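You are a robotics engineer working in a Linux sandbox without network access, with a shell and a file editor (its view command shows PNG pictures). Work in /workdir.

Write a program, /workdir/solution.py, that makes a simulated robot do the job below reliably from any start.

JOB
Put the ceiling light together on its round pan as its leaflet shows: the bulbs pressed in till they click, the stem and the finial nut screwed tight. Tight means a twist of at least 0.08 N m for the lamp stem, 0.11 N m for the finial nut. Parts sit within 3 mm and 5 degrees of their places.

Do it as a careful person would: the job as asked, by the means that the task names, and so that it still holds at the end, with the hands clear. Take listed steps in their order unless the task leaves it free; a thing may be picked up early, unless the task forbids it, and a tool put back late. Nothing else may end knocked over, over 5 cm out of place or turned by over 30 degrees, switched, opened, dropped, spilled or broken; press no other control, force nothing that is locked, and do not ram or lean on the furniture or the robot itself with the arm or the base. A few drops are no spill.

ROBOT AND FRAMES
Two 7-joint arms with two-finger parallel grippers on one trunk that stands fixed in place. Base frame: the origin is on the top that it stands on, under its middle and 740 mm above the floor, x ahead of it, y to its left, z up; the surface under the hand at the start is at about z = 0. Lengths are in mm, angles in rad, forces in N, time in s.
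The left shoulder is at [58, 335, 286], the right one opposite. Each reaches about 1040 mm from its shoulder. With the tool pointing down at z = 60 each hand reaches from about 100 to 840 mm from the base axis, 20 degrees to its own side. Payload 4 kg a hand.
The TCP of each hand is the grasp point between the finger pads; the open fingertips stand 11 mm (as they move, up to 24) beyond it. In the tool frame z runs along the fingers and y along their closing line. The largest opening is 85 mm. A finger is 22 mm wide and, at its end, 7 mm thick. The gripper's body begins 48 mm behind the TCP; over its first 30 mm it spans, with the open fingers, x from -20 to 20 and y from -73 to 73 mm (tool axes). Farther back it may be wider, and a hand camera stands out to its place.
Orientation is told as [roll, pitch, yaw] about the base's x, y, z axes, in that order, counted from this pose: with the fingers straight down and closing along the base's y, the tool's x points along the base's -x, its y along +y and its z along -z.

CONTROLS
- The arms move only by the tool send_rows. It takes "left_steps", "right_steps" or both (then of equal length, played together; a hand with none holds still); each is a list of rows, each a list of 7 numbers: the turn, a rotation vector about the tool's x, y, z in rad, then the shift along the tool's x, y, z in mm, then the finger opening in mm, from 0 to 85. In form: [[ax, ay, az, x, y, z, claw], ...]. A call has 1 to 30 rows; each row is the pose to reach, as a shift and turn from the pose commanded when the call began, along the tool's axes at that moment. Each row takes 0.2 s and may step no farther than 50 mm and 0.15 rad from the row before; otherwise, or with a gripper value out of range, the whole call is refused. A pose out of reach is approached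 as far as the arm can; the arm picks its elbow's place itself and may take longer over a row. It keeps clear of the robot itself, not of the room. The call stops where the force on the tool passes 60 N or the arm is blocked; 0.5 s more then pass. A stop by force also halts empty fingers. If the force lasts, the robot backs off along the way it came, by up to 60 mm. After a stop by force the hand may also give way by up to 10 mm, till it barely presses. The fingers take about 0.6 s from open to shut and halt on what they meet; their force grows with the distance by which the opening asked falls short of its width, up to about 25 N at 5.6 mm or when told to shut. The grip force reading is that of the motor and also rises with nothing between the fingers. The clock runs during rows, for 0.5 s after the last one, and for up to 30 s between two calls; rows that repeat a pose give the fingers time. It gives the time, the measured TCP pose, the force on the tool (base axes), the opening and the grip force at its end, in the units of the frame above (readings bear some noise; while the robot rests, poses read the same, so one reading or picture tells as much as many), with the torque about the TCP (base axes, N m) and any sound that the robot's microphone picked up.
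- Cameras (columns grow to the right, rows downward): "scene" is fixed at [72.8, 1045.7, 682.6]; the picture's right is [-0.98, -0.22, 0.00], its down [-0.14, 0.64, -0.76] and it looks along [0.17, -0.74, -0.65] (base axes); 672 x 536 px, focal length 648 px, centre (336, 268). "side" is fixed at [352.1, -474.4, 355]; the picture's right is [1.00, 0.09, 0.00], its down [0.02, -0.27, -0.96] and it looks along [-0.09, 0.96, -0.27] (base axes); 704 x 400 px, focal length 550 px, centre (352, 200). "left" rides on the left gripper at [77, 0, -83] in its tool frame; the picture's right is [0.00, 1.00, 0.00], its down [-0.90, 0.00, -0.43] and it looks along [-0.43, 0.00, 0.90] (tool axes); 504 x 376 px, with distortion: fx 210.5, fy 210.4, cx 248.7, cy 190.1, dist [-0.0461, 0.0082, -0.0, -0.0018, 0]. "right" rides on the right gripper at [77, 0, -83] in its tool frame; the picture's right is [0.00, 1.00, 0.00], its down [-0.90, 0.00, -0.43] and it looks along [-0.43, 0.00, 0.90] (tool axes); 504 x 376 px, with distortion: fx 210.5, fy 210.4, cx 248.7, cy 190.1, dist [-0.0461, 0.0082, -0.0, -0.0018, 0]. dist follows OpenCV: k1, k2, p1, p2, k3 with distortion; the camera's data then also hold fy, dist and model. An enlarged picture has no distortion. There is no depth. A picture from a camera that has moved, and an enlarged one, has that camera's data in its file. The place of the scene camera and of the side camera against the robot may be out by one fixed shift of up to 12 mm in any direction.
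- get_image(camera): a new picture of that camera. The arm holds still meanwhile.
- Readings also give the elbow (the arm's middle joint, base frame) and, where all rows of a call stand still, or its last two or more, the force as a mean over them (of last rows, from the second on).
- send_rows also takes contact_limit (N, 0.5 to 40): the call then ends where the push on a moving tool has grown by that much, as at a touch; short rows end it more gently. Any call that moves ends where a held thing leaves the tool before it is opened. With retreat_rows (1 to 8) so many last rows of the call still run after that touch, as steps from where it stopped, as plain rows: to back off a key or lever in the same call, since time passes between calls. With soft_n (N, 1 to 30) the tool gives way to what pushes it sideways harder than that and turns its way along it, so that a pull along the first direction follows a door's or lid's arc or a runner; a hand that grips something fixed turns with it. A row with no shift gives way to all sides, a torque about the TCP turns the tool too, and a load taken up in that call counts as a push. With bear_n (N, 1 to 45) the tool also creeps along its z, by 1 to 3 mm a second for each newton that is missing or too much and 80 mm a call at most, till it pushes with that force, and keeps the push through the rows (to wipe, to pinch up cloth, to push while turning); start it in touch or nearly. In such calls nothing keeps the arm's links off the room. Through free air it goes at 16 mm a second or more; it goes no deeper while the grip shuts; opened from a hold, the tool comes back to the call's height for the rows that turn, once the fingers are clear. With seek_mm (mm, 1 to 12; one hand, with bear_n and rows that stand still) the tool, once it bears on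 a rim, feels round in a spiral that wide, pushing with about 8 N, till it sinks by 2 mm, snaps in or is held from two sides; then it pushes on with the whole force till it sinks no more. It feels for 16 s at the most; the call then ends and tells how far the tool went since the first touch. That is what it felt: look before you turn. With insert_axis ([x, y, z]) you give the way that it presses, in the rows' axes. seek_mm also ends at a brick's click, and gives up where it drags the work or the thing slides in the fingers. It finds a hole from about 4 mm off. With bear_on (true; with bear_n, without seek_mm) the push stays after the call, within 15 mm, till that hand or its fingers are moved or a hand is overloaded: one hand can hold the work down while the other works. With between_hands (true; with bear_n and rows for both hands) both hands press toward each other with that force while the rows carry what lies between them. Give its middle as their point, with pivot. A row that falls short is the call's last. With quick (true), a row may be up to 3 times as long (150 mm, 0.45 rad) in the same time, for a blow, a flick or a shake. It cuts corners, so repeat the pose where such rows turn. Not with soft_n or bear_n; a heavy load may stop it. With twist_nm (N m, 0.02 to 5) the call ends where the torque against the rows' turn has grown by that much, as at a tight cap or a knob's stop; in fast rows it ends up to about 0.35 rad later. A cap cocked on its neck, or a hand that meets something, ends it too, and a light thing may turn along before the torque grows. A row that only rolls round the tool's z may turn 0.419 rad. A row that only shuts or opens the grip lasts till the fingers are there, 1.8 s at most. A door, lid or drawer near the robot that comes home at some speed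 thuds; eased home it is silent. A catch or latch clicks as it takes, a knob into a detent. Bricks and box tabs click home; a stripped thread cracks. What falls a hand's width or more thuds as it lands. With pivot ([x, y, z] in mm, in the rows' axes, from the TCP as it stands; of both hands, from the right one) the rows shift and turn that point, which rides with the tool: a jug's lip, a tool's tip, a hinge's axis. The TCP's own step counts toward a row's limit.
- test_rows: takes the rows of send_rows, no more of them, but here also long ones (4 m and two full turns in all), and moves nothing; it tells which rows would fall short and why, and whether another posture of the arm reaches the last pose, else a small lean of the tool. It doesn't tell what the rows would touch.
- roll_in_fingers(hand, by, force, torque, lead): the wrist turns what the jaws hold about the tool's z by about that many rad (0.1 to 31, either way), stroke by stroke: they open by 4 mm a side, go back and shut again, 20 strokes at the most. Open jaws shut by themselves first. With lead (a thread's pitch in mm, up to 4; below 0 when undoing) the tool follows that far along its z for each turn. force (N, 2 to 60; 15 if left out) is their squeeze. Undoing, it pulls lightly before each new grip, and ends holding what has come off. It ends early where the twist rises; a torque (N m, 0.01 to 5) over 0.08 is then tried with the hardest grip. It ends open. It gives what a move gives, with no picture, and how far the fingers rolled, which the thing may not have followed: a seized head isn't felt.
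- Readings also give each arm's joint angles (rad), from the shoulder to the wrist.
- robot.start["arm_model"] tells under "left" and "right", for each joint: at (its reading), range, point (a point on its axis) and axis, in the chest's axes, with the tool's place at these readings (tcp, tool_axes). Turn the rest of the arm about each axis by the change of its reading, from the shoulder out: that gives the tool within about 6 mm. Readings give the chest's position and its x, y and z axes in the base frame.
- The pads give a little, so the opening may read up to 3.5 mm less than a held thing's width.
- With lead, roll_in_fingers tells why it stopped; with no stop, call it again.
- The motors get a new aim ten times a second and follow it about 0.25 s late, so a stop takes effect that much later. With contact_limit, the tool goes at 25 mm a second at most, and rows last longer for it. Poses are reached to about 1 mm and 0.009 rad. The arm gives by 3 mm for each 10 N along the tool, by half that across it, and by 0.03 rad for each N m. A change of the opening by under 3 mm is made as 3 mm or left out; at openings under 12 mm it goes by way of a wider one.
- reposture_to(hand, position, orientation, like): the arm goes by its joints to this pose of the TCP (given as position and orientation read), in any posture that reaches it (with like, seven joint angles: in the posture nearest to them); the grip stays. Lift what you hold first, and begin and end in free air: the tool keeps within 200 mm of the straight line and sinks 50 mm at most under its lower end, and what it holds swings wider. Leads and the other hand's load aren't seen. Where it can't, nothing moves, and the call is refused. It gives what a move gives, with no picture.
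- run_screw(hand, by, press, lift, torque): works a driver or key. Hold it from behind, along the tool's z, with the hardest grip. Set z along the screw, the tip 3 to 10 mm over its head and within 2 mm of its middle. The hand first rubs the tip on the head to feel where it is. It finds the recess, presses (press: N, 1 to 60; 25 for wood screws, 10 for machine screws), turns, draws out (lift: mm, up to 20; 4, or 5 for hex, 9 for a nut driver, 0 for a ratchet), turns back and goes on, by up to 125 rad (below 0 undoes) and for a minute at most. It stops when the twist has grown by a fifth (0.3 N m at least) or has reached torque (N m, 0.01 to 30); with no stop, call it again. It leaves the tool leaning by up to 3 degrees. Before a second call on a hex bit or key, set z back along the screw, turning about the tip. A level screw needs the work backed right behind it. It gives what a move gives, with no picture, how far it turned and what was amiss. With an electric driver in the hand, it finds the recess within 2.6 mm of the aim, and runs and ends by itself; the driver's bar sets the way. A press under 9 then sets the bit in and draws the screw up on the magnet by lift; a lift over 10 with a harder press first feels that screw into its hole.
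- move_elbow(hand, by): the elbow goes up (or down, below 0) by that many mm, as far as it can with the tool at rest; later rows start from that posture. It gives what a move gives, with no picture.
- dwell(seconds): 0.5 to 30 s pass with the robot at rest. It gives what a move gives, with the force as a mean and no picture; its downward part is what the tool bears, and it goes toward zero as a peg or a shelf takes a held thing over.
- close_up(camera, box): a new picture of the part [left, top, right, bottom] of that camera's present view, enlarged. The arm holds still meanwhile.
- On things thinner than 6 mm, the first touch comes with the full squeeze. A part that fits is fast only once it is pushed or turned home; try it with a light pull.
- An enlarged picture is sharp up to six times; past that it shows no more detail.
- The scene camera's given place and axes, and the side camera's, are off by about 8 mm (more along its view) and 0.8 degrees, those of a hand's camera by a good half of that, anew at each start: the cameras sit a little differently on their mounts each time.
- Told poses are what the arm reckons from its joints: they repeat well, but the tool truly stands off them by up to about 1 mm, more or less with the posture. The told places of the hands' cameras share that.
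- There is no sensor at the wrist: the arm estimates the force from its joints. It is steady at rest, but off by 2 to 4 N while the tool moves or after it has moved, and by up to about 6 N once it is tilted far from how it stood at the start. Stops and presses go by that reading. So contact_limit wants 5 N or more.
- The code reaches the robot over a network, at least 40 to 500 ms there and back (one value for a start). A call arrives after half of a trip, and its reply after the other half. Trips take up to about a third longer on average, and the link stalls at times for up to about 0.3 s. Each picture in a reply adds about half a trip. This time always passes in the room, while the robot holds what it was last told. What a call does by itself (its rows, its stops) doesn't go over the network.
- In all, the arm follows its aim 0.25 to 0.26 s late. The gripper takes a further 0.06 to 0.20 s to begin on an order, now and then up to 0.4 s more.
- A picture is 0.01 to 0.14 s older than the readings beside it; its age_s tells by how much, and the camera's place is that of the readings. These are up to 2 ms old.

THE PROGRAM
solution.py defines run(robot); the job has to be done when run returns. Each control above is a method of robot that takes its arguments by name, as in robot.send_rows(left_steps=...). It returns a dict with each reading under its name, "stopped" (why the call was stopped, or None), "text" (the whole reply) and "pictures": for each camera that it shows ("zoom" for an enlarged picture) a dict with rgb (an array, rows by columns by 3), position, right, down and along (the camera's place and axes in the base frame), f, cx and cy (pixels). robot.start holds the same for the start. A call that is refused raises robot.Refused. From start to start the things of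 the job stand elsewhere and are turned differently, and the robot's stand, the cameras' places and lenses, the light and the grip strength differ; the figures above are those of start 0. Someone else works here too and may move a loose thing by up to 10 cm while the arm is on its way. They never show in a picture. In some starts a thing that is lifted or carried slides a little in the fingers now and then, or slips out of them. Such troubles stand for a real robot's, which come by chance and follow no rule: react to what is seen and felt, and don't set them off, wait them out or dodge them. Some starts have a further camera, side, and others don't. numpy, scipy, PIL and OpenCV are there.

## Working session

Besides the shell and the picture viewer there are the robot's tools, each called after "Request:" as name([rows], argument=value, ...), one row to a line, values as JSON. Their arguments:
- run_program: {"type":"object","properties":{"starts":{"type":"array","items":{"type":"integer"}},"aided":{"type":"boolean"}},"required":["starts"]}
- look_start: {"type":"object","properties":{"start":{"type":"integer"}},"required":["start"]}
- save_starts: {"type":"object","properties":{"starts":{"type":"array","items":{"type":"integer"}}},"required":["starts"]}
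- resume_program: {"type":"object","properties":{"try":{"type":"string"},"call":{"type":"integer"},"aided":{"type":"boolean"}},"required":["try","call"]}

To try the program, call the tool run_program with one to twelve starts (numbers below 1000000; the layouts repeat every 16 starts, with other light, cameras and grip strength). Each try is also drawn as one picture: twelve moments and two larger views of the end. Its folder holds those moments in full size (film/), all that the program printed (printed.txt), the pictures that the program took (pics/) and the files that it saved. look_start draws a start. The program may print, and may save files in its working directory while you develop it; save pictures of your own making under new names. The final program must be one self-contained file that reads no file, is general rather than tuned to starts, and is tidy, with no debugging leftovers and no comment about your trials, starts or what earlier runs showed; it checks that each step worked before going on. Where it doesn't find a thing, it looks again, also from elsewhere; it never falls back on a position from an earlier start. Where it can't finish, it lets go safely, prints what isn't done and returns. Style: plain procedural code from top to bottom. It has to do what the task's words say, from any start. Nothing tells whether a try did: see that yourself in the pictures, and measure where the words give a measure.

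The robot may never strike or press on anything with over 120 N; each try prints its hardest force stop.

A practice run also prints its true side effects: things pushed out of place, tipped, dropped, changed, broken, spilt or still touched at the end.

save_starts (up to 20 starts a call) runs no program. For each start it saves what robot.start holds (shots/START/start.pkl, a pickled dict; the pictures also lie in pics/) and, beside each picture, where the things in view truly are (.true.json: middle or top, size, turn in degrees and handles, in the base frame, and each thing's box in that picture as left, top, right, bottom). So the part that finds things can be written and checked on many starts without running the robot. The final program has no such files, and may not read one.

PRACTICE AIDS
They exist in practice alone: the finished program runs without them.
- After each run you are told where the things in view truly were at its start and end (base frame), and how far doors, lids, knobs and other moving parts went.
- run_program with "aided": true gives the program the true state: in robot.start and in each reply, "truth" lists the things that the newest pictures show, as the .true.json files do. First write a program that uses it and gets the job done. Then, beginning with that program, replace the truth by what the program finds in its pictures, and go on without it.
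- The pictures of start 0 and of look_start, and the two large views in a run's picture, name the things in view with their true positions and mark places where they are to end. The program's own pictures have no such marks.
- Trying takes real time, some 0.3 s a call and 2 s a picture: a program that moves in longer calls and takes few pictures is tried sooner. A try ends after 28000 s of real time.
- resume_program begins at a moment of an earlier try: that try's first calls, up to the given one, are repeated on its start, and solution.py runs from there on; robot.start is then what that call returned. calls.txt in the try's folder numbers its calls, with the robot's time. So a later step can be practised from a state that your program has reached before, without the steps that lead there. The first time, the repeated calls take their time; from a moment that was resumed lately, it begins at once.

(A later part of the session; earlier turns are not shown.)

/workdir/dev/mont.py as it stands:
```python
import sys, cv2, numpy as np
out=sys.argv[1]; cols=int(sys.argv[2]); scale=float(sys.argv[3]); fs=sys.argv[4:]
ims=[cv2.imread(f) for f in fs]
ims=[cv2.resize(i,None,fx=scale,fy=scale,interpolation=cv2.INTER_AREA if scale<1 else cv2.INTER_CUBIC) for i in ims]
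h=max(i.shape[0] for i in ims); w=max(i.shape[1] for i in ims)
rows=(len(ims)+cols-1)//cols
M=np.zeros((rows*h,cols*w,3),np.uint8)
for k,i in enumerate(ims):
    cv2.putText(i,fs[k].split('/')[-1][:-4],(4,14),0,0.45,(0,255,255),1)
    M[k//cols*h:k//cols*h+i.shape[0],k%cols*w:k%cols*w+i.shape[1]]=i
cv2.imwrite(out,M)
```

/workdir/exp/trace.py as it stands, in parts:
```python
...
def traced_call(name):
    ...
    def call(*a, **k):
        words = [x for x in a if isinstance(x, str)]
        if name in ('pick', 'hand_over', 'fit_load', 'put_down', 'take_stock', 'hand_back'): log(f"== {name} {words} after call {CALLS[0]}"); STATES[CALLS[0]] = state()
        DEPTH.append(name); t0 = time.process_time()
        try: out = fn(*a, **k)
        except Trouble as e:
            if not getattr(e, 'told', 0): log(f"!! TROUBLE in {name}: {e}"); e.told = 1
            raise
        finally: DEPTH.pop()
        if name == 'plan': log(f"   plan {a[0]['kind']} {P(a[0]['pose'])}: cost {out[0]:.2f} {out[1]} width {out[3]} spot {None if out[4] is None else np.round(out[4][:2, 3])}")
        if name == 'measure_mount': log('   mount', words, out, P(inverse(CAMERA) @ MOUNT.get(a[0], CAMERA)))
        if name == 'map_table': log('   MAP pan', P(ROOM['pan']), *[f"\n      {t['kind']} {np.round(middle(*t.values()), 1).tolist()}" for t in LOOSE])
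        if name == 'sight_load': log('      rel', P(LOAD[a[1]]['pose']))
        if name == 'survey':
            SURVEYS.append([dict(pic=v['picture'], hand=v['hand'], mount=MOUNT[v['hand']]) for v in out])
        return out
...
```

Request:
run_program(starts=[64,65,66,67,68,69,70,71,72,73,74,75])

```text
start 64: the program did not end by itself; ended at 162 s after 97 calls; force stops 0; side effects: none; picture: runs/028_start64/film.png
truly, at the start (base frame, mm): lamp pan middle [238.0, 349.0, 15.0], turned -97.0 degrees; reflector middle [143.0, 122.0, 20.0], turned 164.0 degrees; dome shade middle [174.0, 603.0, 59.0], turned 10.0 degrees; trim ring middle [421.0, 505.0, 4.0], turned -91.0 degrees; light bulb middle [417.0, 504.0, 19.0], turned 83.0 degrees; light bulb middle [521.0, 134.0, 11.0], turned -31.0 degrees; light bulb middle [296.0, 121.0, 11.0], turned -180.0 degrees; lamp stem middle [419.0, 375.0, 68.0], turned -105.0 degrees; finial nut middle [480.0, 285.0, 13.0], turned 6.0 degrees; sign post middle [355.0, -20.0, 47.0], turned -90.0 degrees; zero tile middle [359.0, -108.0, 38.0], turned -90.0 degrees; ball cap middle [270.0, -25.0, 18.0], turned -90.0 degrees; nine tile middle [359.0, -160.0, 38.0], turned -90.0 degrees; bulb block middle [420.0, 210.0, 9.0], turned -90.0 degrees; stem block middle [419.0, 375.0, 13.0], turned -105.0 degrees; five tile middle [359.0, -212.0, 38.0], turned -90.0 degrees
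truly, at the end (base frame, mm): lamp pan middle [238.0, 349.0, 15.0], turned -97.0 degrees; reflector middle [143.0, 122.0, 20.0], turned 164.0 degrees; dome shade middle [174.0, 603.0, 59.0], turned 10.0 degrees; trim ring middle [421.0, 505.0, 4.0], turned -91.0 degrees; light bulb middle [417.0, 504.0, 19.0], turned 83.0 degrees; light bulb middle [521.0, 134.0, 11.0], turned -31.0 degrees; light bulb middle [296.0, 121.0, 11.0], turned -180.0 degrees; lamp stem middle [419.0, 375.0, 68.0], turned -105.0 degrees; finial nut middle [480.0, 285.0, 13.0], turned 6.0 degrees; six tile middle [359.0, -472.0, 38.0], turned -90.0 degrees; three tile middle [359.0, -420.0, 38.0], turned -90.0 degrees

start 65: the simulator could not run this start; take another

start 66: the program ran to its end; ended at 959 s after 369 calls; force stops 0; side effects: none; picture: runs/028_start66/film.png
truly, at the start (base frame, mm): lamp pan middle [227.0, 103.0, 15.0], turned 10.0 degrees; reflector middle [209.0, -188.0, 20.0], turned 179.0 degrees; dome shade middle [276.0, 356.0, 59.0], turned 154.0 degrees; trim ring middle [430.0, 359.0, 4.0], turned 88.0 degrees; light bulb middle [412.0, -280.0, 11.0], turned 81.0 degrees; light bulb middle [508.0, -245.0, 11.0], turned 19.0 degrees; light bulb middle [430.0, -220.0, 11.0], turned 137.0 degrees; lamp stem middle [442.0, 30.0, 68.0], turned -94.0 degrees; finial nut middle [410.0, 124.0, 13.0], turned -22.0 degrees; bulb block middle [420.0, -90.0, 9.0], turned -90.0 degrees; leaflet middle [619.0, 110.0, 133.0], turned -90.0 degrees; stem block middle [442.0, 30.0, 13.0], turned -94.0 degrees; sign post middle [355.0, -320.0, 47.0], turned -90.0 degrees; ball cap middle [270.0, -325.0, 18.0], turned -90.0 degrees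; zero tile middle [359.0, -408.0, 38.0], turned -90.0 degrees; nine tile middle [359.0, -460.0, 38.0], turned -90.0 degrees
truly, at the end (base frame, mm): lamp pan middle [227.0, 101.0, 15.0], turned 5.0 degrees; reflector middle [227.0, 100.0, 28.0], turned 6.0 degrees; dome shade middle [229.0, 101.0, 67.0], turned 100.0 degrees; trim ring middle [228.0, 101.0, 130.0], turned 29.0 degrees; light bulb middle [188.0, 119.0, 50.0], turned -175.0 degrees; light bulb middle [262.0, 126.0, 50.0], turned -174.0 degrees; light bulb middle [231.0, 58.0, 50.0], turned -178.0 degrees; lamp stem middle [227.0, 101.0, 79.0], turned -73.0 degrees; finial nut middle [227.0, 101.0, 153.0], turned 161.0 degrees; three tile middle [359.0, -720.0, 38.0], turned -90.0 degrees; zero tile middle [359.0, -668.0, 38.0], turned -90.0 degrees; six tile middle [359.0, -772.0, 38.0], turned -90.0 degrees; two tile middle [359.0, -616.0, 38.0], turned -90.0 degrees; sign plinth middle [250.0, -590.0, 19.0], turned -90.0 degrees; dollar tile middle [359.0, -564.0, 38.0], turned -90.0 degrees; tile rack middle [360.0, -590.0, 8.0], turned -90.0 degrees

start 67: the simulator could not run this start; take another

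start 68: the program ran to its end; ended at 1512 s after 541 calls; force stops 0; side effects: none; picture: runs/028_start68/film.png
truly, at the start (base frame, mm): lamp pan middle [277.0, 494.0, 15.0], turned -89.0 degrees; reflector middle [200.0, 301.0, 20.0], turned 87.0 degrees; dome shade middle [342.0, 776.0, 59.0], turned 92.0 degrees; trim ring middle [479.0, 582.0, 4.0], turned -105.0 degrees; light bulb middle [484.0, 300.0, 11.0], turned -17.0 degrees; light bulb middle [469.0, 402.0, 11.0], turned 63.0 degrees; light bulb middle [326.0, 300.0, 10.0], turned 175.0 degrees; lamp stem middle [439.0, 480.0, 68.0], turned -81.0 degrees; finial nut middle [411.0, 645.0, 13.0], turned 124.0 degrees; zero tile middle [359.0, -8.0, 38.0], turned -90.0 degrees; nine tile middle [359.0, -60.0, 38.0], turned -90.0 degrees; sign post middle [355.0, 80.0, 47.0], turned -90.0 degrees; leaflet middle [619.0, 510.0, 133.0], turned -90.0 degrees; five tile middle [359.0, -112.0, 38.0], turned -90.0 degrees; ball cap middle [270.0, 75.0, 18.0], turned -90.0 degrees; stem block middle [439.0, 480.0, 13.0], turned -81.0 degrees
truly, at the end (base frame, mm): lamp pan middle [277.0, 497.0, 15.0], turned -91.0 degrees; reflector middle [276.0, 497.0, 28.0], turned -91.0 degrees; dome shade middle [278.0, 497.0, 67.0], turned 104.0 degrees; trim ring middle [277.0, 497.0, 130.0], turned -122.0 degrees; light bulb middle [234.0, 497.0, 50.0], turned -91.0 degrees; light bulb middle [298.0, 459.0, 50.0], turned -91.0 degrees; light bulb middle [299.0, 534.0, 50.0], turned -94.0 degrees; lamp stem middle [277.0, 497.0, 79.0], turned -66.0 degrees; finial nut middle [277.0, 497.0, 153.0], turned -109.0 degrees; stem block middle [439.0, 480.0, 13.0], turned -81.0 degrees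; six tile middle [359.0, -372.0, 38.0], turned -90.0 degrees
Setback: the left hand didn't get hold of the reflector
Setback: the dome slipped out of the left hand

start 69: the program ran to its end; ended at 1495 s after 571 calls; force stops 0; side effects: none; picture: runs/028_start69/film.png
truly, at the start (base frame, mm): lamp pan middle [275.0, 439.0, 15.0], turned -93.0 degrees; reflector middle [197.0, 197.0, 20.0], turned 98.0 degrees; dome shade middle [258.0, 726.0, 59.0], turned -6.0 degrees; trim ring middle [337.0, 250.0, 4.0], turned -26.0 degrees; light bulb middle [462.0, 363.0, 11.0], turned 102.0 degrees; light bulb middle [414.0, 73.0, 11.0], turned 18.0 degrees; light bulb middle [469.0, 308.0, 11.0], turned 152.0 degrees; lamp stem middle [433.0, 425.0, 68.0], turned -100.0 degrees; finial nut middle [426.0, 756.0, 13.0], turned 57.0 degrees; leaflet middle [613.0, 456.0, 133.0], turned -92.0 degrees; stem block middle [433.0, 425.0, 13.0], turned -100.0 degrees; sign post middle [355.0, 30.0, 47.0], turned -90.0 degrees; zero tile middle [359.0, -58.0, 38.0], turned -90.0 degrees; ball cap middle [270.0, 25.0, 18.0], turned -90.0 degrees; nine tile middle [359.0, -110.0, 38.0], turned -90.0 degrees; five tile middle [359.0, -162.0, 38.0], turned -90.0 degrees
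truly, at the end (base frame, mm): lamp pan middle [274.0, 442.0, 15.0], turned -97.0 degrees; reflector middle [274.0, 441.0, 28.0], turned -97.0 degrees; dome shade middle [275.0, 443.0, 67.0], turned -45.0 degrees; trim ring middle [273.0, 443.0, 130.0], turned 14.0 degrees; light bulb middle [231.0, 448.0, 50.0], turned -93.0 degrees; light bulb middle [300.0, 476.0, 50.0], turned -94.0 degrees; light bulb middle [290.0, 403.0, 50.0], turned -98.0 degrees; lamp stem middle [274.0, 442.0, 79.0], turned -97.0 degrees; finial nut middle [274.0, 442.0, 153.0], turned -9.0 degrees; six tile middle [359.0, -422.0, 38.0], turned -90.0 degrees
Setback: the reflector didn't go down into its place
Setback: the finial slipped out of the right hand

start 70: the program ran to its end; ended at 1438 s after 587 calls; force stops 0; side effects: none; picture: runs/028_start70/film.png
truly, at the start (base frame, mm): lamp pan middle [305.0, 10.0, 15.0], turned -90.0 degrees; reflector middle [252.0, -265.0, 20.0], turned -73.0 degrees; dome shade middle [345.0, 254.0, 59.0], turned -137.0 degrees; trim ring middle [143.0, -60.0, 4.0], turned 6.0 degrees; light bulb middle [466.0, -211.0, 11.0], turned -19.0 degrees; light bulb middle [150.0, -52.0, 19.0], turned -86.0 degrees; light bulb middle [499.0, -123.0, 10.0], turned 40.0 degrees; lamp stem middle [472.0, -16.0, 68.0], turned -108.0 degrees; finial nut middle [464.0, 51.0, 13.0], turned 96.0 degrees; bulb block middle [420.0, -190.0, 9.0], turned -90.0 degrees; sign post middle [355.0, -420.0, 47.0], turned -90.0 degrees; stem block middle [472.0, -16.0, 13.0], turned -108.0 degrees; leaflet middle [619.0, 10.0, 133.0], turned -90.0 degrees; zero tile middle [359.0, -508.0, 38.0], turned -90.0 degrees; ball cap middle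 [270.0, -425.0, 18.0], turned -90.0 degrees; nine tile middle [359.0, -560.0, 38.0], turned -90.0 degrees
truly, at the end (base frame, mm): lamp pan middle [305.0, 11.0, 15.0], turned -93.0 degrees; reflector middle [305.0, 11.0, 28.0], turned -94.0 degrees; dome shade middle [305.0, 12.0, 67.0], turned -150.0 degrees; trim ring middle [305.0, 12.0, 130.0], turned 35.0 degrees; light bulb middle [262.0, 14.0, 50.0], turned -92.0 degrees; light bulb middle [324.0, -27.0, 50.0], turned -92.0 degrees; light bulb middle [328.0, 47.0, 50.0], turned -93.0 degrees; lamp stem middle [305.0, 11.0, 79.0], turned -107.0 degrees; finial nut middle [305.0, 11.0, 153.0], turned 98.0 degrees; two tile middle [359.0, -716.0, 38.0], turned -90.0 degrees; dollar tile middle [359.0, -664.0, 38.0], turned -90.0 degrees; zero tile middle [359.0, -768.0, 38.0], turned -90.0 degrees; sign plinth middle [250.0, -690.0, 19.0], turned -90.0 degrees; five tile middle [359.0, -612.0, 38.0], turned -90.0 degrees; three tile middle [359.0, -820.0, 38.0], turned -90.0 degrees; tile rack middle [360.0, -690.0, 8.0], turned -90.0 degrees
Setback: the bulb didn't go down into its place
Setback: the right hand met something on its way down to the bulb
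Setback: the bulb didn't go down into its place

start 71: the program ran to its end; ended at 1005 s after 378 calls; force stops 0; side effects: none; picture: runs/028_start71/film.png
truly, at the start (base frame, mm): lamp pan middle [286.0, 137.0, 15.0], turned -92.0 degrees; reflector middle [267.0, -175.0, 20.0], turned -96.0 degrees; dome shade middle [263.0, 366.0, 59.0], turned -11.0 degrees; trim ring middle [446.0, 150.0, 4.0], turned 66.0 degrees; light bulb middle [521.0, -158.0, 11.0], turned 57.0 degrees; light bulb middle [357.0, -47.0, 11.0], turned -174.0 degrees; light bulb middle [101.0, 80.0, 11.0], turned 90.0 degrees; lamp stem middle [469.0, 37.0, 68.0], turned -81.0 degrees; finial nut middle [429.0, 311.0, 13.0], turned -30.0 degrees; stem block middle [469.0, 37.0, 13.0], turned -81.0 degrees; bulb block middle [420.0, -90.0, 9.0], turned -90.0 degrees; leaflet middle [611.0, 132.0, 133.0], turned -89.0 degrees; sign post middle [355.0, -320.0, 47.0], turned -90.0 degrees
truly, at the end (base frame, mm): lamp pan middle [286.0, 138.0, 15.0], turned -93.0 degrees; reflector middle [286.0, 138.0, 28.0], turned -93.0 degrees; dome shade middle [287.0, 137.0, 67.0], turned -76.0 degrees; trim ring middle [286.0, 138.0, 130.0], turned 68.0 degrees; light bulb middle [310.0, 174.0, 50.0], turned -93.0 degrees; light bulb middle [306.0, 100.0, 50.0], turned -92.0 degrees; lamp stem middle [286.0, 138.0, 79.0], turned -68.0 degrees; finial nut middle [286.0, 138.0, 153.0], turned 107.0 degrees; three tile middle [359.0, -720.0, 38.0], turned -90.0 degrees; zero tile middle [359.0, -668.0, 38.0], turned -90.0 degrees; six tile middle [359.0, -772.0, 38.0], turned -90.0 degrees; two tile middle [359.0, -616.0, 38.0], turned -90.0 degrees; sign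 plinth middle [250.0, -590.0, 19.0], turned -90.0 degrees; dollar tile middle [359.0, -564.0, 38.0], turned -90.0 degrees; tile rack middle [360.0, -590.0, 8.0], turned -90.0 degrees; five tile middle [359.0, -512.0, 38.0], turned -90.0 degrees

start 72: the program ran to its end; ended at 1218 s after 408 calls; force stops 0; side effects: none; picture: runs/028_start72/film.png
truly, at the start (base frame, mm): lamp pan middle [263.0, 149.0, 15.0], turned -89.0 degrees; reflector middle [152.0, -169.0, 20.0], turned 60.0 degrees; dome shade middle [276.0, 365.0, 59.0], turned -173.0 degrees; trim ring middle [471.0, 382.0, 4.0], turned 91.0 degrees; light bulb middle [333.0, -242.0, 11.0], turned -156.0 degrees; light bulb middle [467.0, -255.0, 11.0], turned -67.0 degrees; light bulb middle [290.0, -80.0, 11.0], turned 24.0 degrees; lamp stem middle [444.0, 41.0, 68.0], turned -85.0 degrees; finial nut middle [449.0, 277.0, 13.0], turned -38.0 degrees; bulb block middle [420.0, -90.0, 9.0], turned -90.0 degrees; leaflet middle [614.0, 58.0, 133.0], turned -90.0 degrees; stem block middle [444.0, 41.0, 13.0], turned -85.0 degrees; sign post middle [355.0, -320.0, 47.0], turned -90.0 degrees; ball cap middle [270.0, -325.0, 18.0], turned -90.0 degrees; zero tile middle [359.0, -408.0, 38.0], turned -90.0 degrees
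truly, at the end (base frame, mm): lamp pan middle [261.0, 151.0, 15.0], turned -92.0 degrees; reflector middle [261.0, 151.0, 28.0], turned -91.0 degrees; dome shade middle [262.0, 151.0, 67.0], turned 132.0 degrees; trim ring middle [261.0, 151.0, 130.0], turned 57.0 degrees; light bulb middle [218.0, 152.0, 50.0], turned 89.0 degrees; light bulb middle [284.0, 188.0, 50.0], turned -93.0 degrees; light bulb middle [282.0, 113.0, 50.0], turned 88.0 degrees; lamp stem middle [261.0, 151.0, 79.0], turned -71.0 degrees; finial nut middle [261.0, 151.0, 153.0], turned 109.0 degrees; three tile middle [360.0, -720.0, 38.0], turned -90.0 degrees; zero tile middle [360.0, -668.0, 38.0], turned -90.0 degrees; six tile middle [360.0, -772.0, 38.0], turned -90.0 degrees; two tile middle [360.0, -616.0, 38.0], turned -90.0 degrees; sign plinth middle [250.0, -590.0, 19.0], turned -90.0 degrees; dollar tile middle [360.0, -564.0, 38.0], turned -90.0 degrees; tile rack middle [360.0, -590.0, 8.0], turned -90.0 degrees
Setback: the bulb didn't go down into its place

start 73: the simulator could not run this start; take another

start 74: the simulator could not run this start; take another

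start 75: the program ran to its end; ended at 988 s after 367 calls; force stops 0; side effects: none; picture: runs/028_start75/film.png
truly, at the start (base frame, mm): lamp pan middle [236.0, 21.0, 15.0], turned 7.0 degrees; reflector middle [213.0, -230.0, 20.0], turned -93.0 degrees; dome shade middle [236.0, 279.0, 59.0], turned 175.0 degrees; trim ring middle [406.0, 155.0, 4.0], turned -80.0 degrees; light bulb middle [472.0, -110.0, 11.0], turned 143.0 degrees; light bulb middle [356.0, -216.0, 11.0], turned 179.0 degrees; light bulb middle [446.0, -310.0, 11.0], turned 138.0 degrees; lamp stem middle [395.0, 75.0, 68.0], turned -103.0 degrees; finial nut middle [426.0, 250.0, 13.0], turned -49.0 degrees; bulb block middle [420.0, -190.0, 9.0], turned -90.0 degrees; leaflet middle [617.0, 32.0, 133.0], turned -92.0 degrees; stem block middle [395.0, 75.0, 13.0], turned -103.0 degrees; sign post middle [355.0, -420.0, 47.0], turned -90.0 degrees; ball cap middle [270.0, -425.0, 18.0], turned -90.0 degrees
truly, at the end (base frame, mm): lamp pan middle [238.0, 22.0, 15.0], turned 7.0 degrees; reflector middle [238.0, 22.0, 28.0], turned 7.0 degrees; dome shade middle [238.0, 23.0, 67.0], turned 167.0 degrees; trim ring middle [238.0, 21.0, 130.0], turned -74.0 degrees; light bulb middle [272.0, 47.0, 50.0], turned -174.0 degrees; light bulb middle [198.0, 38.0, 50.0], turned -173.0 degrees; light bulb middle [243.0, -21.0, 50.0], turned -172.0 degrees; lamp stem middle [238.0, 22.0, 79.0], turned -78.0 degrees; finial nut middle [238.0, 22.0, 153.0], turned 81.0 degrees; two tile middle [359.0, -716.0, 38.0], turned -90.0 degrees; dollar tile middle [359.0, -664.0, 38.0], turned -90.0 degrees; zero tile middle [359.0, -768.0, 38.0], turned -90.0 degrees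; sign plinth middle [250.0, -690.0, 19.0], turned -90.0 degrees; five tile middle [359.0, -612.0, 38.0], turned -90.0 degrees; three tile middle [359.0, -820.0, 38.0], turned -90.0 degrees; tile rack middle [360.0, -690.0, 8.0], turned -90.0 degrees
```

```bash
cd /workdir; free -m; nproc; cat /sys/fs/cgroup/memory.max /sys/fs/cgroup/memory.peak /sys/fs/cgroup/memory.events 2>/dev/null; ls runs/028_start64 runs/028_start65 2>&1 | head -30; tail -5 runs/028_start64/log.txt | cut -c1-220; cat runs/028_start64/printed.txt; tail -3 runs/028_start64/calls.txt | cut -c1-200; df -h /workdir | tail -1; du -sh runs
```

```text
               total        used        free      shared  buff/cache   available
Mem:            3984         345        3433          13         437        3639
Swap:              0           0           0
2
runs/028_start64:
calls.txt
film
film.png
log.txt
pics
printed.txt
solution.py

runs/028_start65:
log.txt
pics
printed.txt
solution.py
      bulb [416.9, 504.1, 18.4] 
      bulb [520.6, 134.2, 10.8] 
      finial [479.5, 285.5, 12.8]
== pick ['reflector'] after call 96
   plan reflector [142.7, 122.9, 1.1] [-0.0, -0.0, 163.8]: cost 0.39 right width 29 spot None
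95 138.9 s send_rows
96 139.8 s send_rows
97 161.4 s send_rows
/dev/vda        252G  6.6G   75G   9% /
5.1G	runs
```

```bash
cd /workdir; for s in 66 68 69 70 71 72 75; do echo "$s: $(grep -E 'high |TROUBLE|== hand_back|== put_down' runs/028_start$s/log.txt | sed 's/   high //; s/!! TROUBLE in/!!/; s/ after call/@/' | cut -c1-60 | tr '\n' ';')"; done
```

```text
66: reflector 0.6;bulb 2.2;bulb 2.1;bulb 0.2;stem 7.3;stem -0.3;dome 0.4;ring 0.8;finial 1.9;
68: !! pick: the left hand didn't get hold of the reflector;reflector 0.6;bulb 1.9;bulb 1.4;bulb 1.0;stem 25.7;stem 25.1;stem -2.4;!! hover: the dome slipped out of the left hand;dome -1.6;ring 3.9;== put_down ['left']@ 487;finial -1.3;
69: reflector 22.3;reflector 22.1;reflector 22.2;reflector 21.8;reflector 22.1;reflector 22.2;reflector 22.2;reflector 22.0;!! set_on_lamp: the reflector didn't go down into its place;reflector 21.4;reflector 21.9;reflector 22.1;reflector 0.0;== put_down ['right']@ 181;bulb 2.2;== put_down ['left']@ 233;bulb 1.7;== put_down ['left']@ 289;bulb 1.7;stem 1.0;dome 34.6;dome 34.9;dome 35.1;dome 0.3;ring 16.0;ring 6.1;ring 6.1;ring 15.9;ring 5.9;== put_down ['left']@ 435;!! pick: the finial slipped out of the right hand;finial 1.6;
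70: reflector 0.2;bulb 10.2;bulb 10.3;bulb 10.2;bulb 10.3;bulb 10.4;bulb 10.3;bulb 10.5;bulb 10.3;!! set_on_lamp: the bulb didn't go down into its place;== hand_back ['left']@ 184;bulb 1.3;bulb 0.0;!! pick: the right hand met something on its way down to the;== put_down ['right']@ 353;bulb 8.0;bulb 11.3;bulb 8.8;bulb 11.3;bulb 11.2;bulb 11.4;bulb 11.4;bulb 11.3;!! set_on_lamp: the bulb didn't go down into its place;== hand_back ['left']@ 418;bulb 2.3;stem -0.8;dome 0.3;ring 1.0;finial 0.5;
71: reflector 0.3;bulb 0.9;bulb 0.6;== put_down ['right']@ 218;bulb 1.4;stem -0.4;dome -0.1;ring 1.1;finial 0.9;
72: reflector 0.1;bulb 1.0;bulb 7.6;bulb 10.8;bulb 10.5;bulb 10.8;bulb 10.9;bulb 11.0;bulb 10.8;bulb 7.7;!! set_on_lamp: the bulb didn't go down into its place;== hand_back ['left']@ 214;bulb 1.7;bulb 1.3;stem 0.3;dome 24.9;dome 0.7;ring 1.1;finial 1.0;
75: reflector 0.3;bulb 1.6;bulb 1.3;== put_down ['left']@ 211;bulb 2.9;stem -0.6;dome 0.6;ring 1.5;finial 0.8;
```

```bash
cd /workdir; show() { n=$(grep -n -m1 "$2" runs/028_start$1/log.txt | cut -d: -f1); sed -n "$((n-$3)),$((n+$4))p" runs/028_start$1/log.txt | sed 's/send{.contact_limit.: /{/; s/stopped in row//; s/ q3.*q7 [-0-9.]*//' | cut -c1-150; echo; }; show 70 "high bulb 10.2" 42 16; show 72 "high bulb 7.6" 42 30
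```

```text
      fit f131_013_sight_part share 0.93 [148.4, -21.2, 18.9] [72.2, -67.2, 72.2] moved [0.4, -0.1, 0.6]
   #132 260.2 send r [149.7, -42.3, 99.2] [-0.0, -0.0, -1.5] w27.7 F[0.4, 0.4, 0.6]  
   #133 265.5 {6} r [149.6, -41.9, 34.6] [-0.0, -0.0, -1.5] w27.7 F[0.3, -0.6, 0.7]  
   #134 267.7 send r [149.6, -41.9, 34.7] [-0.0, 0.0, -1.5] w20.7 F[1.2, -0.6, 0.9]  
   #135 268.7 send r [149.2, -42.4, 79.9] [-0.0, 0.0, -1.5] w20.7 F[1.3, 0.5, -0.9]  
== hand_over ['right'] after call 135
   #136 275.9 send r [334.3, -231.8, 166.2] [-0.44, -0.24, 2.69] w20.7 F[1.5, -0.2, -1.6]  
   #137 279.1 send r [439.4, -340.5, 166.1] [0.0, -0.78, 1.57] w20.7 F[-0.4, 0.5, 0.4]  
   #138 280.4 send r [439.3, -340.5, 80.6] [-0.0, -0.79, 1.57] w20.7 F[0.1, 1.3, 0.4]  
      fit f139_014_sight_load share 0.72 [439.6, -342.7, 55.3] [-34.7, -35.0, -84.8] moved [0.1, 1.2, -0.5]
      fit f139_015_sight_load share 0.73 [439.6, -342.5, 55.2] [-34.6, -34.9, -84.8] moved [0.1, -0.2, 0.0]
      fit f139_016_sight_load share 0.73 [439.6, -342.5, 55.2] [-34.6, -34.9, -84.8] moved [0.1, -0.2, 0.0]
      rel [20.5, -0.1, 16.3] [127.7, -0.4, -126.9]
   #140 283.8 send l [259.3, 700.3, 329.1] [0.0, 0.0, -2.24] w42.1 F[-0.1, -0.7, -1.2]  
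   #141 285.2 send l [259.3, 700.3, 329.1] [0.0, 0.0, -2.24] w35.1 F[0.1, -0.8, -1.1]  
   #142 289.0 send l [350.1, 222.6, 329.7] [0.39, -0.03, -3.09] w35.1 F[0.5, -0.9, -2.0]  
   #143 292.6 send l [440.3, -252.4, 329.6] [0.78, -0.0, -3.14] w35.1 F[0.0, -2.0, -1.0]  
   #144 294.4 send l [440.0, -252.5, 146.2] [0.78, 0.0, -3.14] w35.1 F[0.3, -1.0, -0.9]  
      fit f145_017_hand_over share 0.74 [440.0, -343.5, 54.8] [-34.7, -35.0, -84.8] moved [-0.1, -0.6, -0.3]
   #146 296.0 send l [439.8, -277.5, 121.2] [0.78, 0.0, -3.14] w35.1 F[0.5, -0.6, -1.5]  
   #147 299.7 {6} l [439.9, -302.2, 96.0] [0.78, 0.0, -3.14] w35.1 F[-0.8, 1.1, -1.1]  
   #148 301.2 send l [439.9, -302.0, 96.1] [0.78, 0.0, -3.14] w20.7 F[-0.2, 1.2, -1.4]  
   #149 302.6 send r [439.0, -340.1, 81.0] [0.0, -0.78, 1.57] w28.5 F[0.8, 0.0, 1.2]  
   #150 304.0 send r [438.6, -383.0, 123.4] [0.0, -0.78, 1.57] w28.5 F[1.4, 0.6, -1.1]  
      fit f151_018_sight_load share 0.75 [439.8, -343.2, 55.3] [-34.6, -35.1, -84.8] moved [-0.2, 0.3, 0.5]
      fit f151_019_sight_load share 0.75 [439.8, -343.1, 55.3] [-34.6, -35.1, -84.8] moved [-0.2, -2.1, 0.8]
      fit f151_020_sight_load share 0.75 [439.8, -343.1, 55.3] [-34.6, -35.1, -84.8] moved [-0.2, -2.1, 0.8]
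      rel [0.1, 0.0, 57.9] [-127.2, -127.3, 0.1]
   #152 307.3 send r [439.3, -410.8, 151.5] [-0.0, -0.78, 1.57] w28.5 F[1.4, 0.5, 0.1]  
   #153 312.8 send r [259.4, -699.7, 330.2] [-0.0, 0.0, 2.24] w28.5 F[0.5, -0.5, -1.1]  
   #154 314.3 send r [259.8, -699.5, 330.2] [-0.0, 0.0, 2.24] w28.5 F[0.6, -0.5, -1.0]  
== fit_load ['left'] after call 154
   #155 318.2 send l [326.2, 47.6, 194.1] [0.0, -0.0, -3.14] w20.7 F[1.0, 0.4, -0.2]  
   #156 319.4 send l [326.5, 47.5, 119.8] [0.0, -0.0, -3.14] w20.7 F[0.2, 1.6, 0.0]  
      fit f157_021_sight_lamp share 0.76 [305.8, 9.7, -0.4] [0.0, -0.0, -90.1] moved [-0.4, 0.4, 0.1]
      fit f158_022_sight_lamp share 0.52 [305.7, 9.7, -0.4] [0.0, -0.0, -90.1] moved [-0.1, 0.0, -0.0]
      fit f159_023_sight_load share 0.89 [325.5, 47.1, 61.5] [0.9, -1.2, -89.8] moved [-1.0, -0.0, -1.0]
      fit f159_024_sight_load share 0.90 [325.5, 47.1, 61.5] [0.9, -1.2, -89.8] moved [-0.2, -0.0, -0.9]
      fit f159_025_sight_load share 0.90 [325.5, 47.1, 61.4] [1.0, -1.4, -89.8] moved [-0.6, -0.1, -3.4]
      rel [-0.9, 0.1, 58.9] [-126.5, -126.6, 1.7]
   #160 322.5 send l [329.6, 46.9, 92.2] [-0.01, -0.02, 3.14] w20.7 F[-0.3, 0.5, -2.1]  
   #161 324.3 {11} l [329.9, 47.0, 87.5] [-0.01, -0.02, 3.14] w20.7 F[0.9, -2.4, 0.9]  5 (left hand): touch 
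   high bulb 10.2
   #162 325.3 send l [329.3, 47.5, 92.7] [-0.01, -0.02, 3.14] w20.7 F[-0.4, 0.3, -1.0]  
   #163 326.6 send l [330.1, 48.1, 92.6] [0.0, -0.03, -3.14] w20.7 F[-0.5, -0.5, -0.6]  
   #164 328.4 {11} l [330.5, 47.9, 87.6] [0.0, -0.03, -3.14] w20.7 F[-0.9, 1.9, 0.2]  5 (left hand): touch 
   high bulb 10.3
   #165 329.4 send l [330.0, 48.3, 91.9] [0.0, -0.03, -3.14] w20.7 F[0.0, -1.5, -1.1]  
   #166 331.2 send l [328.2, 46.9, 92.1] [-0.0, -0.03, -3.14] w20.7 F[1.4, 1.4, -1.8]  
   #167 333.0 {11} l [328.0, 46.9, 87.5] [-0.01, -0.03, -3.14] w20.7 F[0.3, 1.3, 1.3]  5 (left hand): touch 
   high bulb 10.2
   #168 334.1 send l [327.6, 47.1, 92.2] [-0.0, -0.02, -3.14] w20.7 F[1.2, 0.4, -0.2]  
   #169 335.3 send l [331.5, 46.2, 92.3] [0.0, -0.03, -3.14] w20.7 F[0.5, 0.6, -0.5]  
   #170 337.2 {11} l [331.8, 45.8, 87.6] [0.0, -0.03, -3.14] w20.7 F[0.4, -0.6, 0.4]  5 (left hand): touch 
   high bulb 10.3
   #171 338.2 send l [331.6, 46.2, 92.4] [0.0, -0.03, -3.14] w20.7 F[1.9, -0.9, -0.6]  
   #172 339.5 send l [329.4, 49.4, 92.6] [-0.0, -0.02, -3.14] w20.7 F[1.1, -1.3, -1.2]  
   #173 341.4 {11} l [328.9, 49.5, 87.7] [-0.0, -0.02, -3.14] w20.7 F[1.5, -1.1, 0.0]  5 (left hand): touch 
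   high bulb 10.4

   #161 405.0 send r [476.1, -249.6, 158.4] [-0.0, -0.01, -2.6] w28.3 F[-1.4, 0.0, 0.9]  
   #162 407.8 send r [476.4, -248.7, 97.0] [-0.0, -0.01, -2.6] w28.3 F[-1.7, 0.6, -0.2]  
      fit f163_026_sight_part share 0.93 [492.6, -238.6, 10.7] [25.2, -87.1, 23.0] moved [-0.1, -0.0, 0.0]
   #164 410.5 send r [475.3, -249.6, 91.3] [0.0, -0.0, -2.6] w28.3 F[-2.0, 0.4, 0.2]  
   #165 416.1 {6} r [474.8, -250.2, 26.6] [0.0, -0.0, -2.6] w28.3 F[-0.9, 0.0, 1.5]  
   #166 418.0 send r [474.9, -250.0, 25.8] [0.0, -0.0, -2.6] w20.8 F[-0.5, 0.0, 1.1]  
   #167 419.5 send r [474.8, -249.5, 71.6] [0.0, -0.0, -2.6] w20.8 F[-0.7, 0.1, -0.4]  
== hand_over ['right'] after call 167
   #168 426.5 send r [440.5, -239.8, 165.6] [0.0, -0.78, 1.57] w20.8 F[-1.1, -0.4, -0.4]  
   #169 428.7 send r [440.5, -240.3, 79.8] [0.0, -0.78, 1.57] w20.8 F[-1.0, -0.4, 0.1]  
      fit f170_027_sight_load share 0.72 [439.7, -244.4, 54.7] [-35.0, -35.4, -86.0] moved [-0.0, 0.1, -0.1]
      fit f170_028_sight_load share 0.71 [439.7, -244.3, 54.7] [-35.0, -35.3, -86.0] moved [-0.0, -0.9, -0.1]
      fit f170_029_sight_load share 0.71 [439.7, -244.3, 54.7] [-35.0, -35.3, -86.0] moved [-0.0, -0.9, -0.1]
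      rel [21.0, 0.0, 15.2] [-127.0, -1.5, 126.5]
   #171 432.4 send l [260.6, 699.9, 329.2] [0.0, -0.0, -2.24] w35.5 F[-1.4, -0.2, 0.5]  
   #172 437.1 send l [350.3, 273.6, 331.7] [0.39, -0.06, -2.99] w35.5 F[-0.8, -0.1, -0.7]  
   #173 441.0 send l [439.5, -153.6, 334.6] [0.79, 0.01, 3.12] w35.5 F[0.1, -0.4, -3.1]  
   #174 443.9 send l [440.7, -154.4, 145.5] [0.78, 0.01, 3.13] w35.5 F[0.3, -0.7, -2.4]  
      fit f175_030_hand_over share 0.77 [438.8, -244.5, 54.1] [-35.0, -35.4, -86.0] moved [-0.5, -0.7, -0.5]
   #176 446.3 send l [438.7, -180.6, 119.2] [0.78, 0.0, 3.13] w35.5 F[1.3, -0.8, -2.7]  
   #177 449.9 {6} l [438.8, -205.1, 95.4] [0.79, 0.0, 3.13] w35.5 F[-0.5, 0.1, -1.2]  
   #178 452.1 send l [438.9, -204.6, 95.0] [0.78, 0.0, 3.13] w20.8 F[0.1, 0.9, -1.4]  
   #179 453.9 send r [440.0, -240.7, 80.5] [0.0, -0.78, 1.57] w29.5 F[-1.2, -0.3, 0.0]  
   #180 456.3 send r [440.5, -281.5, 121.7] [0.0, -0.78, 1.57] w29.5 F[-1.5, -1.4, 0.8]  
      fit f181_031_sight_load share 0.70 [439.4, -245.0, 55.2] [-35.2, -35.6, -86.7] moved [0.6, -0.4, 1.1]
      fit f181_032_sight_load share 0.71 [439.4, -245.2, 55.3] [-35.2, -35.5, -86.8] moved [-0.1, 0.8, -0.2]
      fit f181_033_sight_load share 0.72 [439.4, -245.1, 55.3] [-35.2, -35.5, -86.8] moved [-0.1, 0.8, -0.2]
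      rel [-0.2, 0.1, 57.9] [126.3, 127.8, 0.1]
   #182 460.4 send r [439.8, -310.8, 150.4] [0.0, -0.78, 1.57] w29.5 F[-1.5, 0.1, -1.1]  
   #183 467.0 send r [259.5, -701.3, 330.8] [0.0, 0.0, 2.24] w29.5 F[-0.5, 1.4, 1.5]  
   #184 469.2 send r [260.7, -701.9, 330.6] [0.0, 0.0, 2.24] w29.5 F[-0.6, 1.1, 1.3]  
== fit_load ['left'] after call 184
   #185 473.6 send l [282.8, 186.9, 192.4] [0.0, 0.0, -3.12] w20.8 F[-1.2, -0.3, -0.1]  
   #186 475.6 send l [282.5, 185.6, 119.2] [0.0, 0.0, -3.12] w20.8 F[-0.8, 0.1, 0.5]  
      fit f187_034_sight_lamp share 0.72 [262.1, 149.0, -0.1] [0.0, 0.0, -89.4] moved [-0.0, -0.1, -0.0]
      fit f188_035_sight_lamp share 0.49 [262.1, 149.3, -0.3] [0.0, 0.0, -89.6] moved [-0.0, 0.2, -0.2]
      fit f189_036_sight_load share 0.87 [283.7, 185.9, 62.1] [0.9, -1.3, -89.2] moved [1.0, 0.1, 0.8]
      fit f189_037_sight_load share 0.89 [283.8, 185.9, 62.9] [0.3, -0.7, -89.2] moved [-0.3, 0.0, -1.4]
      fit f189_038_sight_load share 0.89 [283.8, 185.9, 62.9] [0.3, -0.7, -89.2] moved [-0.3, 0.0, -1.4]
      rel [0.8, 0.1, 57.1] [-126.0, -127.5, 1.5]
   #190 480.7 send l [285.0, 186.9, 90.6] [-0.0, -0.02, -3.12] w20.8 F[-1.3, 0.4, 0.5]  
   #191 483.2 {11} l [283.5, 186.4, 83.2] [-0.0, -0.02, -3.12] w20.8 F[-2.7, -0.2, 0.0]  6 (left hand): touch 
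   high bulb 7.6
   #192 484.5 send l [284.9, 186.1, 91.4] [-0.0, -0.02, -3.13] w20.8 F[-1.0, 0.2, -0.7]  
   #193 486.1 send l [285.1, 187.6, 91.1] [-0.0, -0.02, -3.13] w20.8 F[0.0, 0.5, -0.1]  
   #194 488.1 {11} l [285.1, 187.4, 86.4] [-0.0, -0.02, -3.13] w20.8 F[0.6, -0.3, 1.5]  5 (left hand): touch 
   high bulb 10.8
   #195 489.6 send l [285.3, 187.4, 91.1] [-0.0, -0.02, -3.13] w20.8 F[-1.7, 0.1, 1.5]  
   #196 491.2 send l [282.1, 186.6, 90.5] [-0.0, -0.02, -3.13] w20.8 F[-1.2, 0.8, 0.8]  
   #197 493.3 {11} l [282.1, 187.0, 86.1] [-0.0, -0.02, -3.12] w20.8 F[-1.1, 0.3, 0.0]  5 (left hand): touch 
   high bulb 10.5
   #198 494.7 send l [282.2, 187.0, 91.2] [-0.0, -0.02, -3.12] w20.8 F[-0.4, 1.5, 0.2]  
   #199 496.3 send l [285.4, 184.8, 90.9] [-0.0, -0.02, -3.13] w20.8 F[-2.8, -0.5, 0.7]  
   #200 498.2 {11} l [285.3, 184.6, 86.4] [-0.0, -0.02, -3.13] w20.8 F[-1.3, 0.4, 1.0]  4 (left hand): touch 
   high bulb 10.8
   #201 499.6 send l [285.9, 184.4, 90.7] [-0.0, -0.02, -3.13] w20.8 F[-1.1, 0.4, -0.1]  
   #202 501.6 send l [283.6, 189.1, 91.1] [-0.0, -0.02, -3.12] w20.8 F[-1.9, -0.1, 0.5]  
   #203 503.7 {11} l [283.4, 189.3, 86.5] [-0.0, -0.02, -3.12] w20.8 F[-0.3, -0.6, 1.7]  5 (left hand): touch 
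   high bulb 10.9
   #204 505.1 send l [283.8, 189.0, 90.6] [-0.0, -0.02, -3.12] w20.8 F[-2.0, -1.0, -0.2]  
   #205 506.6 send l [282.7, 184.3, 90.3] [-0.0, -0.02, -3.12] w20.8 F[-0.7, -0.3, 0.3]  
   #206 508.7 {11} l [282.3, 184.6, 86.6] [-0.0, -0.02, -3.12] w20.8 F[-0.7, 0.1, 2.0]  5 (left hand): touch 
   high bulb 11.0
   #207 510.1 send l [282.7, 184.3, 90.4] [-0.0, -0.02, -3.12] w20.8 F[-0.4, 0.8, -0.5]  
   #208 511.6 send l [286.6, 187.0, 90.3] [-0.0, -0.02, -3.13] w20.8 F[-0.8, -0.5, -0.1]  
   #209 513.7 {11} l [286.4, 187.9, 86.4] [-0.0, -0.02, -3.13] w20.8 F[-0.9, 0.6, 2.1]  4 (left hand): touch 
   high bulb 10.8
   #210 515.1 send l [286.9, 187.3, 90.9] [-0.0, -0.02, -3.13] w20.8 F[0.2, -0.5, -0.9]  
   #211 516.7 send l [280.8, 187.5, 90.2] [-0.0, -0.02, -3.12] w20.8 F[-0.2, 0.5, 0.6]  
   #212 519.2 {11} l [282.1, 186.9, 83.2] [-0.0, -0.02, -3.12] w20.8 F[-0.1, -0.7, 0.4]  6 (left hand): touch 
   high bulb 7.7
   #213 520.5 send l [281.9, 187.3, 91.4] [-0.0, -0.02, -3.12] w20.8 F[-0.8, -0.1, -0.7]  
!! TROUBLE in set_on_lamp: the bulb didn't go down into its place
```

```bash
cd /workdir; show() { n=$(grep -n -m1 "$2" runs/028_start$1/log.txt | cut -d: -f1); sed -n "$((n-$3)),$((n+$4))p" runs/028_start$1/log.txt | sed 's/send{.contact_limit.: /{/; s/stopped in row//; s/ q3.*q7 [-0-9.]*//' | grep -E "fit|rel|high|==|\{11|\{18" | cut -c1-150; echo; }; show 70 "== hand_back" 0 75; show 72 "== hand_back" 0 75; cd runs; python3 ../dev/mont.py ../view/a.png 3 1 028_start70/f139_015* 028_start70/f151_019* 028_start70/f158* 028_start70/f159_024* 028_start72/f188* 028_start72/f189_037*
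```

```text
== hand_back ['left'] after call 184
      fit f190_026_hand_back share 0.44 [441.9, -342.7, 56.4] [-35.2, -35.2, -84.9] moved [-0.1, -0.9, 0.5]
== hand_over ['right'] after call 198
      fit f201_027_sight_load share 0.83 [440.6, -345.0, 54.5] [-38.0, -29.3, -72.9] moved [-0.3, -0.7, 0.2]
      fit f201_028_sight_load share 0.83 [440.6, -345.0, 54.5] [-38.0, -29.3, -72.9] moved [-0.3, -1.8, 0.2]
      fit f201_029_sight_load share 0.83 [440.6, -345.0, 54.5] [-38.0, -29.3, -72.9] moved [-0.3, -1.8, 0.2]
      rel [21.4, 0.3, 14.5] [120.6, -13.4, -119.4]
      fit f206_030_hand_over share 0.84 [440.3, -345.3, 54.3] [-38.0, -29.3, -72.9] moved [-0.3, -0.3, -0.2]
      fit f212_031_sight_load share 0.73 [440.5, -345.9, 55.4] [-37.7, -29.9, -73.4] moved [0.1, -0.6, 1.1]
      fit f212_032_sight_load share 0.73 [440.5, -345.9, 55.3] [-37.7, -29.9, -73.4] moved [0.1, -3.0, 1.4]
      fit f212_033_sight_load share 0.73 [440.5, -345.9, 55.3] [-37.7, -29.9, -73.4] moved [0.1, -3.0, 1.4]
      rel [0.3, 0.0, 58.3] [-142.0, -110.2, 0.6]
== fit_load ['left'] after call 215
      fit f218_034_sight_lamp share 0.75 [305.8, 9.7, -0.1] [0.0, -0.0, -90.0] moved [0.1, -0.1, 0.3]
      fit f219_035_sight_lamp share 0.56 [305.7, 9.7, -0.3] [0.0, -0.0, -90.0] moved [-0.1, 0.0, -0.1]
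      fit f220_036_sight_load share 0.86 [327.1, -29.2, 61.9] [0.6, -1.5, -89.9] moved [-0.5, -0.0, -0.2]
      fit f220_037_sight_load share 0.85 [327.1, -29.2, 61.9] [0.5, -1.4, -89.9] moved [-0.5, -0.0, -1.7]
      fit f220_038_sight_load share 0.85 [327.1, -29.2, 61.9] [0.5, -1.4, -89.9] moved [-0.5, -0.0, -1.7]
      rel [-0.2, 0.2, 58.5] [-141.6, -109.9, 2.4]
   #222 439.2 {11} l [328.7, -27.8, 78.3] [-0.0, -0.04, 2.89] w20.7 F[0.4, 0.6, 2.6]  9 (left hand): touch 
   high bulb 1.3
   #223 440.6 {18} l [328.6, -27.8, 76.9] [-0.0, -0.03, 2.89] w20.7 F[-0.7, 5.0, 17.3]  {'heard': 'snap'}
== pick ['bulb'] after call 225
      fit f236_039_sight_part share 0.91 [478.5, -100.3, 10.6] [99.4, -39.1, 96.6] moved [-0.3, -0.3, 0.6]
== hand_over ['right'] after call 240

== hand_back ['left'] after call 214
      fit f220_039_hand_back share 0.48 [437.3, -243.1, 54.5] [-35.2, -35.2, -84.9] moved [0.3, 0.9, -0.4]
== hand_over ['right'] after call 228
      fit f231_040_sight_load share 0.93 [439.6, -243.0, 53.7] [-35.8, 32.5, 78.1] moved [-0.2, 0.5, -0.8]
      fit f231_041_sight_load share 0.93 [439.6, -243.0, 53.7] [-35.8, 32.5, 78.1] moved [-0.2, 0.1, -0.3]
      fit f231_042_sight_load share 0.93 [439.6, -243.0, 53.7] [-35.8, 32.5, 78.1] moved [-0.2, 0.1, -0.3]
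      rel [21.2, 0.2, 16.1] [6.1, -90.3, -5.2]
      fit f236_043_hand_over share 0.74 [439.1, -242.6, 53.8] [-35.8, 32.5, 78.1] moved [0.2, -0.2, 0.1]
      fit f242_044_sight_load share 0.83 [438.9, -243.8, 52.7] [-35.9, 32.2, 77.3] moved [-0.2, -1.2, -1.0]
      fit f242_045_sight_load share 0.83 [438.9, -243.8, 52.7] [-35.9, 32.2, 77.3] moved [-0.1, -0.2, 0.0]
      fit f242_046_sight_load share 0.83 [438.9, -243.8, 52.7] [-35.9, 32.2, 77.3] moved [-0.1, -0.2, 0.0]
      rel [-0.0, 0.0, 58.1] [-91.0, 155.3, -0.0]
== fit_load ['left'] after call 245
      fit f248_047_sight_lamp share 0.87 [260.4, 150.5, -0.3] [0.0, 0.0, -89.4] moved [0.3, 0.2, -0.0]
      fit f249_048_sight_lamp share 0.67 [260.5, 150.7, -0.4] [0.0, 0.0, -89.2] moved [0.1, 0.2, -0.0]
      fit f250_049_sight_load share 0.77 [283.4, 187.0, 58.6] [-1.4, -0.4, 90.6] moved [0.9, -0.5, -2.7]
      fit f250_050_sight_load share 0.94 [282.8, 187.3, 57.8] [-0.6, -0.2, 90.6] moved [-0.3, 0.1, -0.5]
      fit f250_051_sight_load share 0.92 [282.8, 187.3, 57.5] [-0.8, -0.2, 90.6] moved [0.0, -0.0, -2.3]
      rel [0.4, 0.0, 61.7] [90.8, -154.8, -0.5]
   #252 619.6 {11} l [281.9, 188.0, 81.8] [0.0, -0.01, 2.64] w20.8 F[-0.9, 0.2, 2.5]  8 (left hand): touch 
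   high bulb 1.7
   #253 622.0 {18} l [281.9, 187.9, 80.7] [0.0, -0.01, 2.64] w20.8 F[-3.2, -1.1, 1.7]  3 (left hand): touch {'heard': 'snap'}
== pick ['bulb'] after call 255
      fit f260_052_sight_part share 0.95 [345.0, -269.0, 10.4] [-34.5, -91.4, -68.9] moved [0.2, -0.3, 0.5]
== hand_over ['left'] after call 264
      fit f267_053_sight_load share 0.78 [440.4, -236.6, 55.9] [43.2, -25.6, 57.5] moved [0.1, -0.1, 1.0]
      fit f267_054_sight_load share 0.79 [440.4, -237.0, 55.9] [43.1, -25.5, 57.5] moved [0.0, 4.8, 0.9]
      fit f267_055_sight_load share 0.79 [440.4, -237.1, 55.8] [43.0, -25.4, 57.5] moved [0.0, 1.9, 0.3]
      rel [20.2, 0.1, 14.5] [-108.0, -27.9, 113.6]
      fit f271_056_hand_over share 0.76 [440.5, -235.8, 56.0] [43.2, -25.6, 57.5] moved [0.1, 0.5, -0.3]
```

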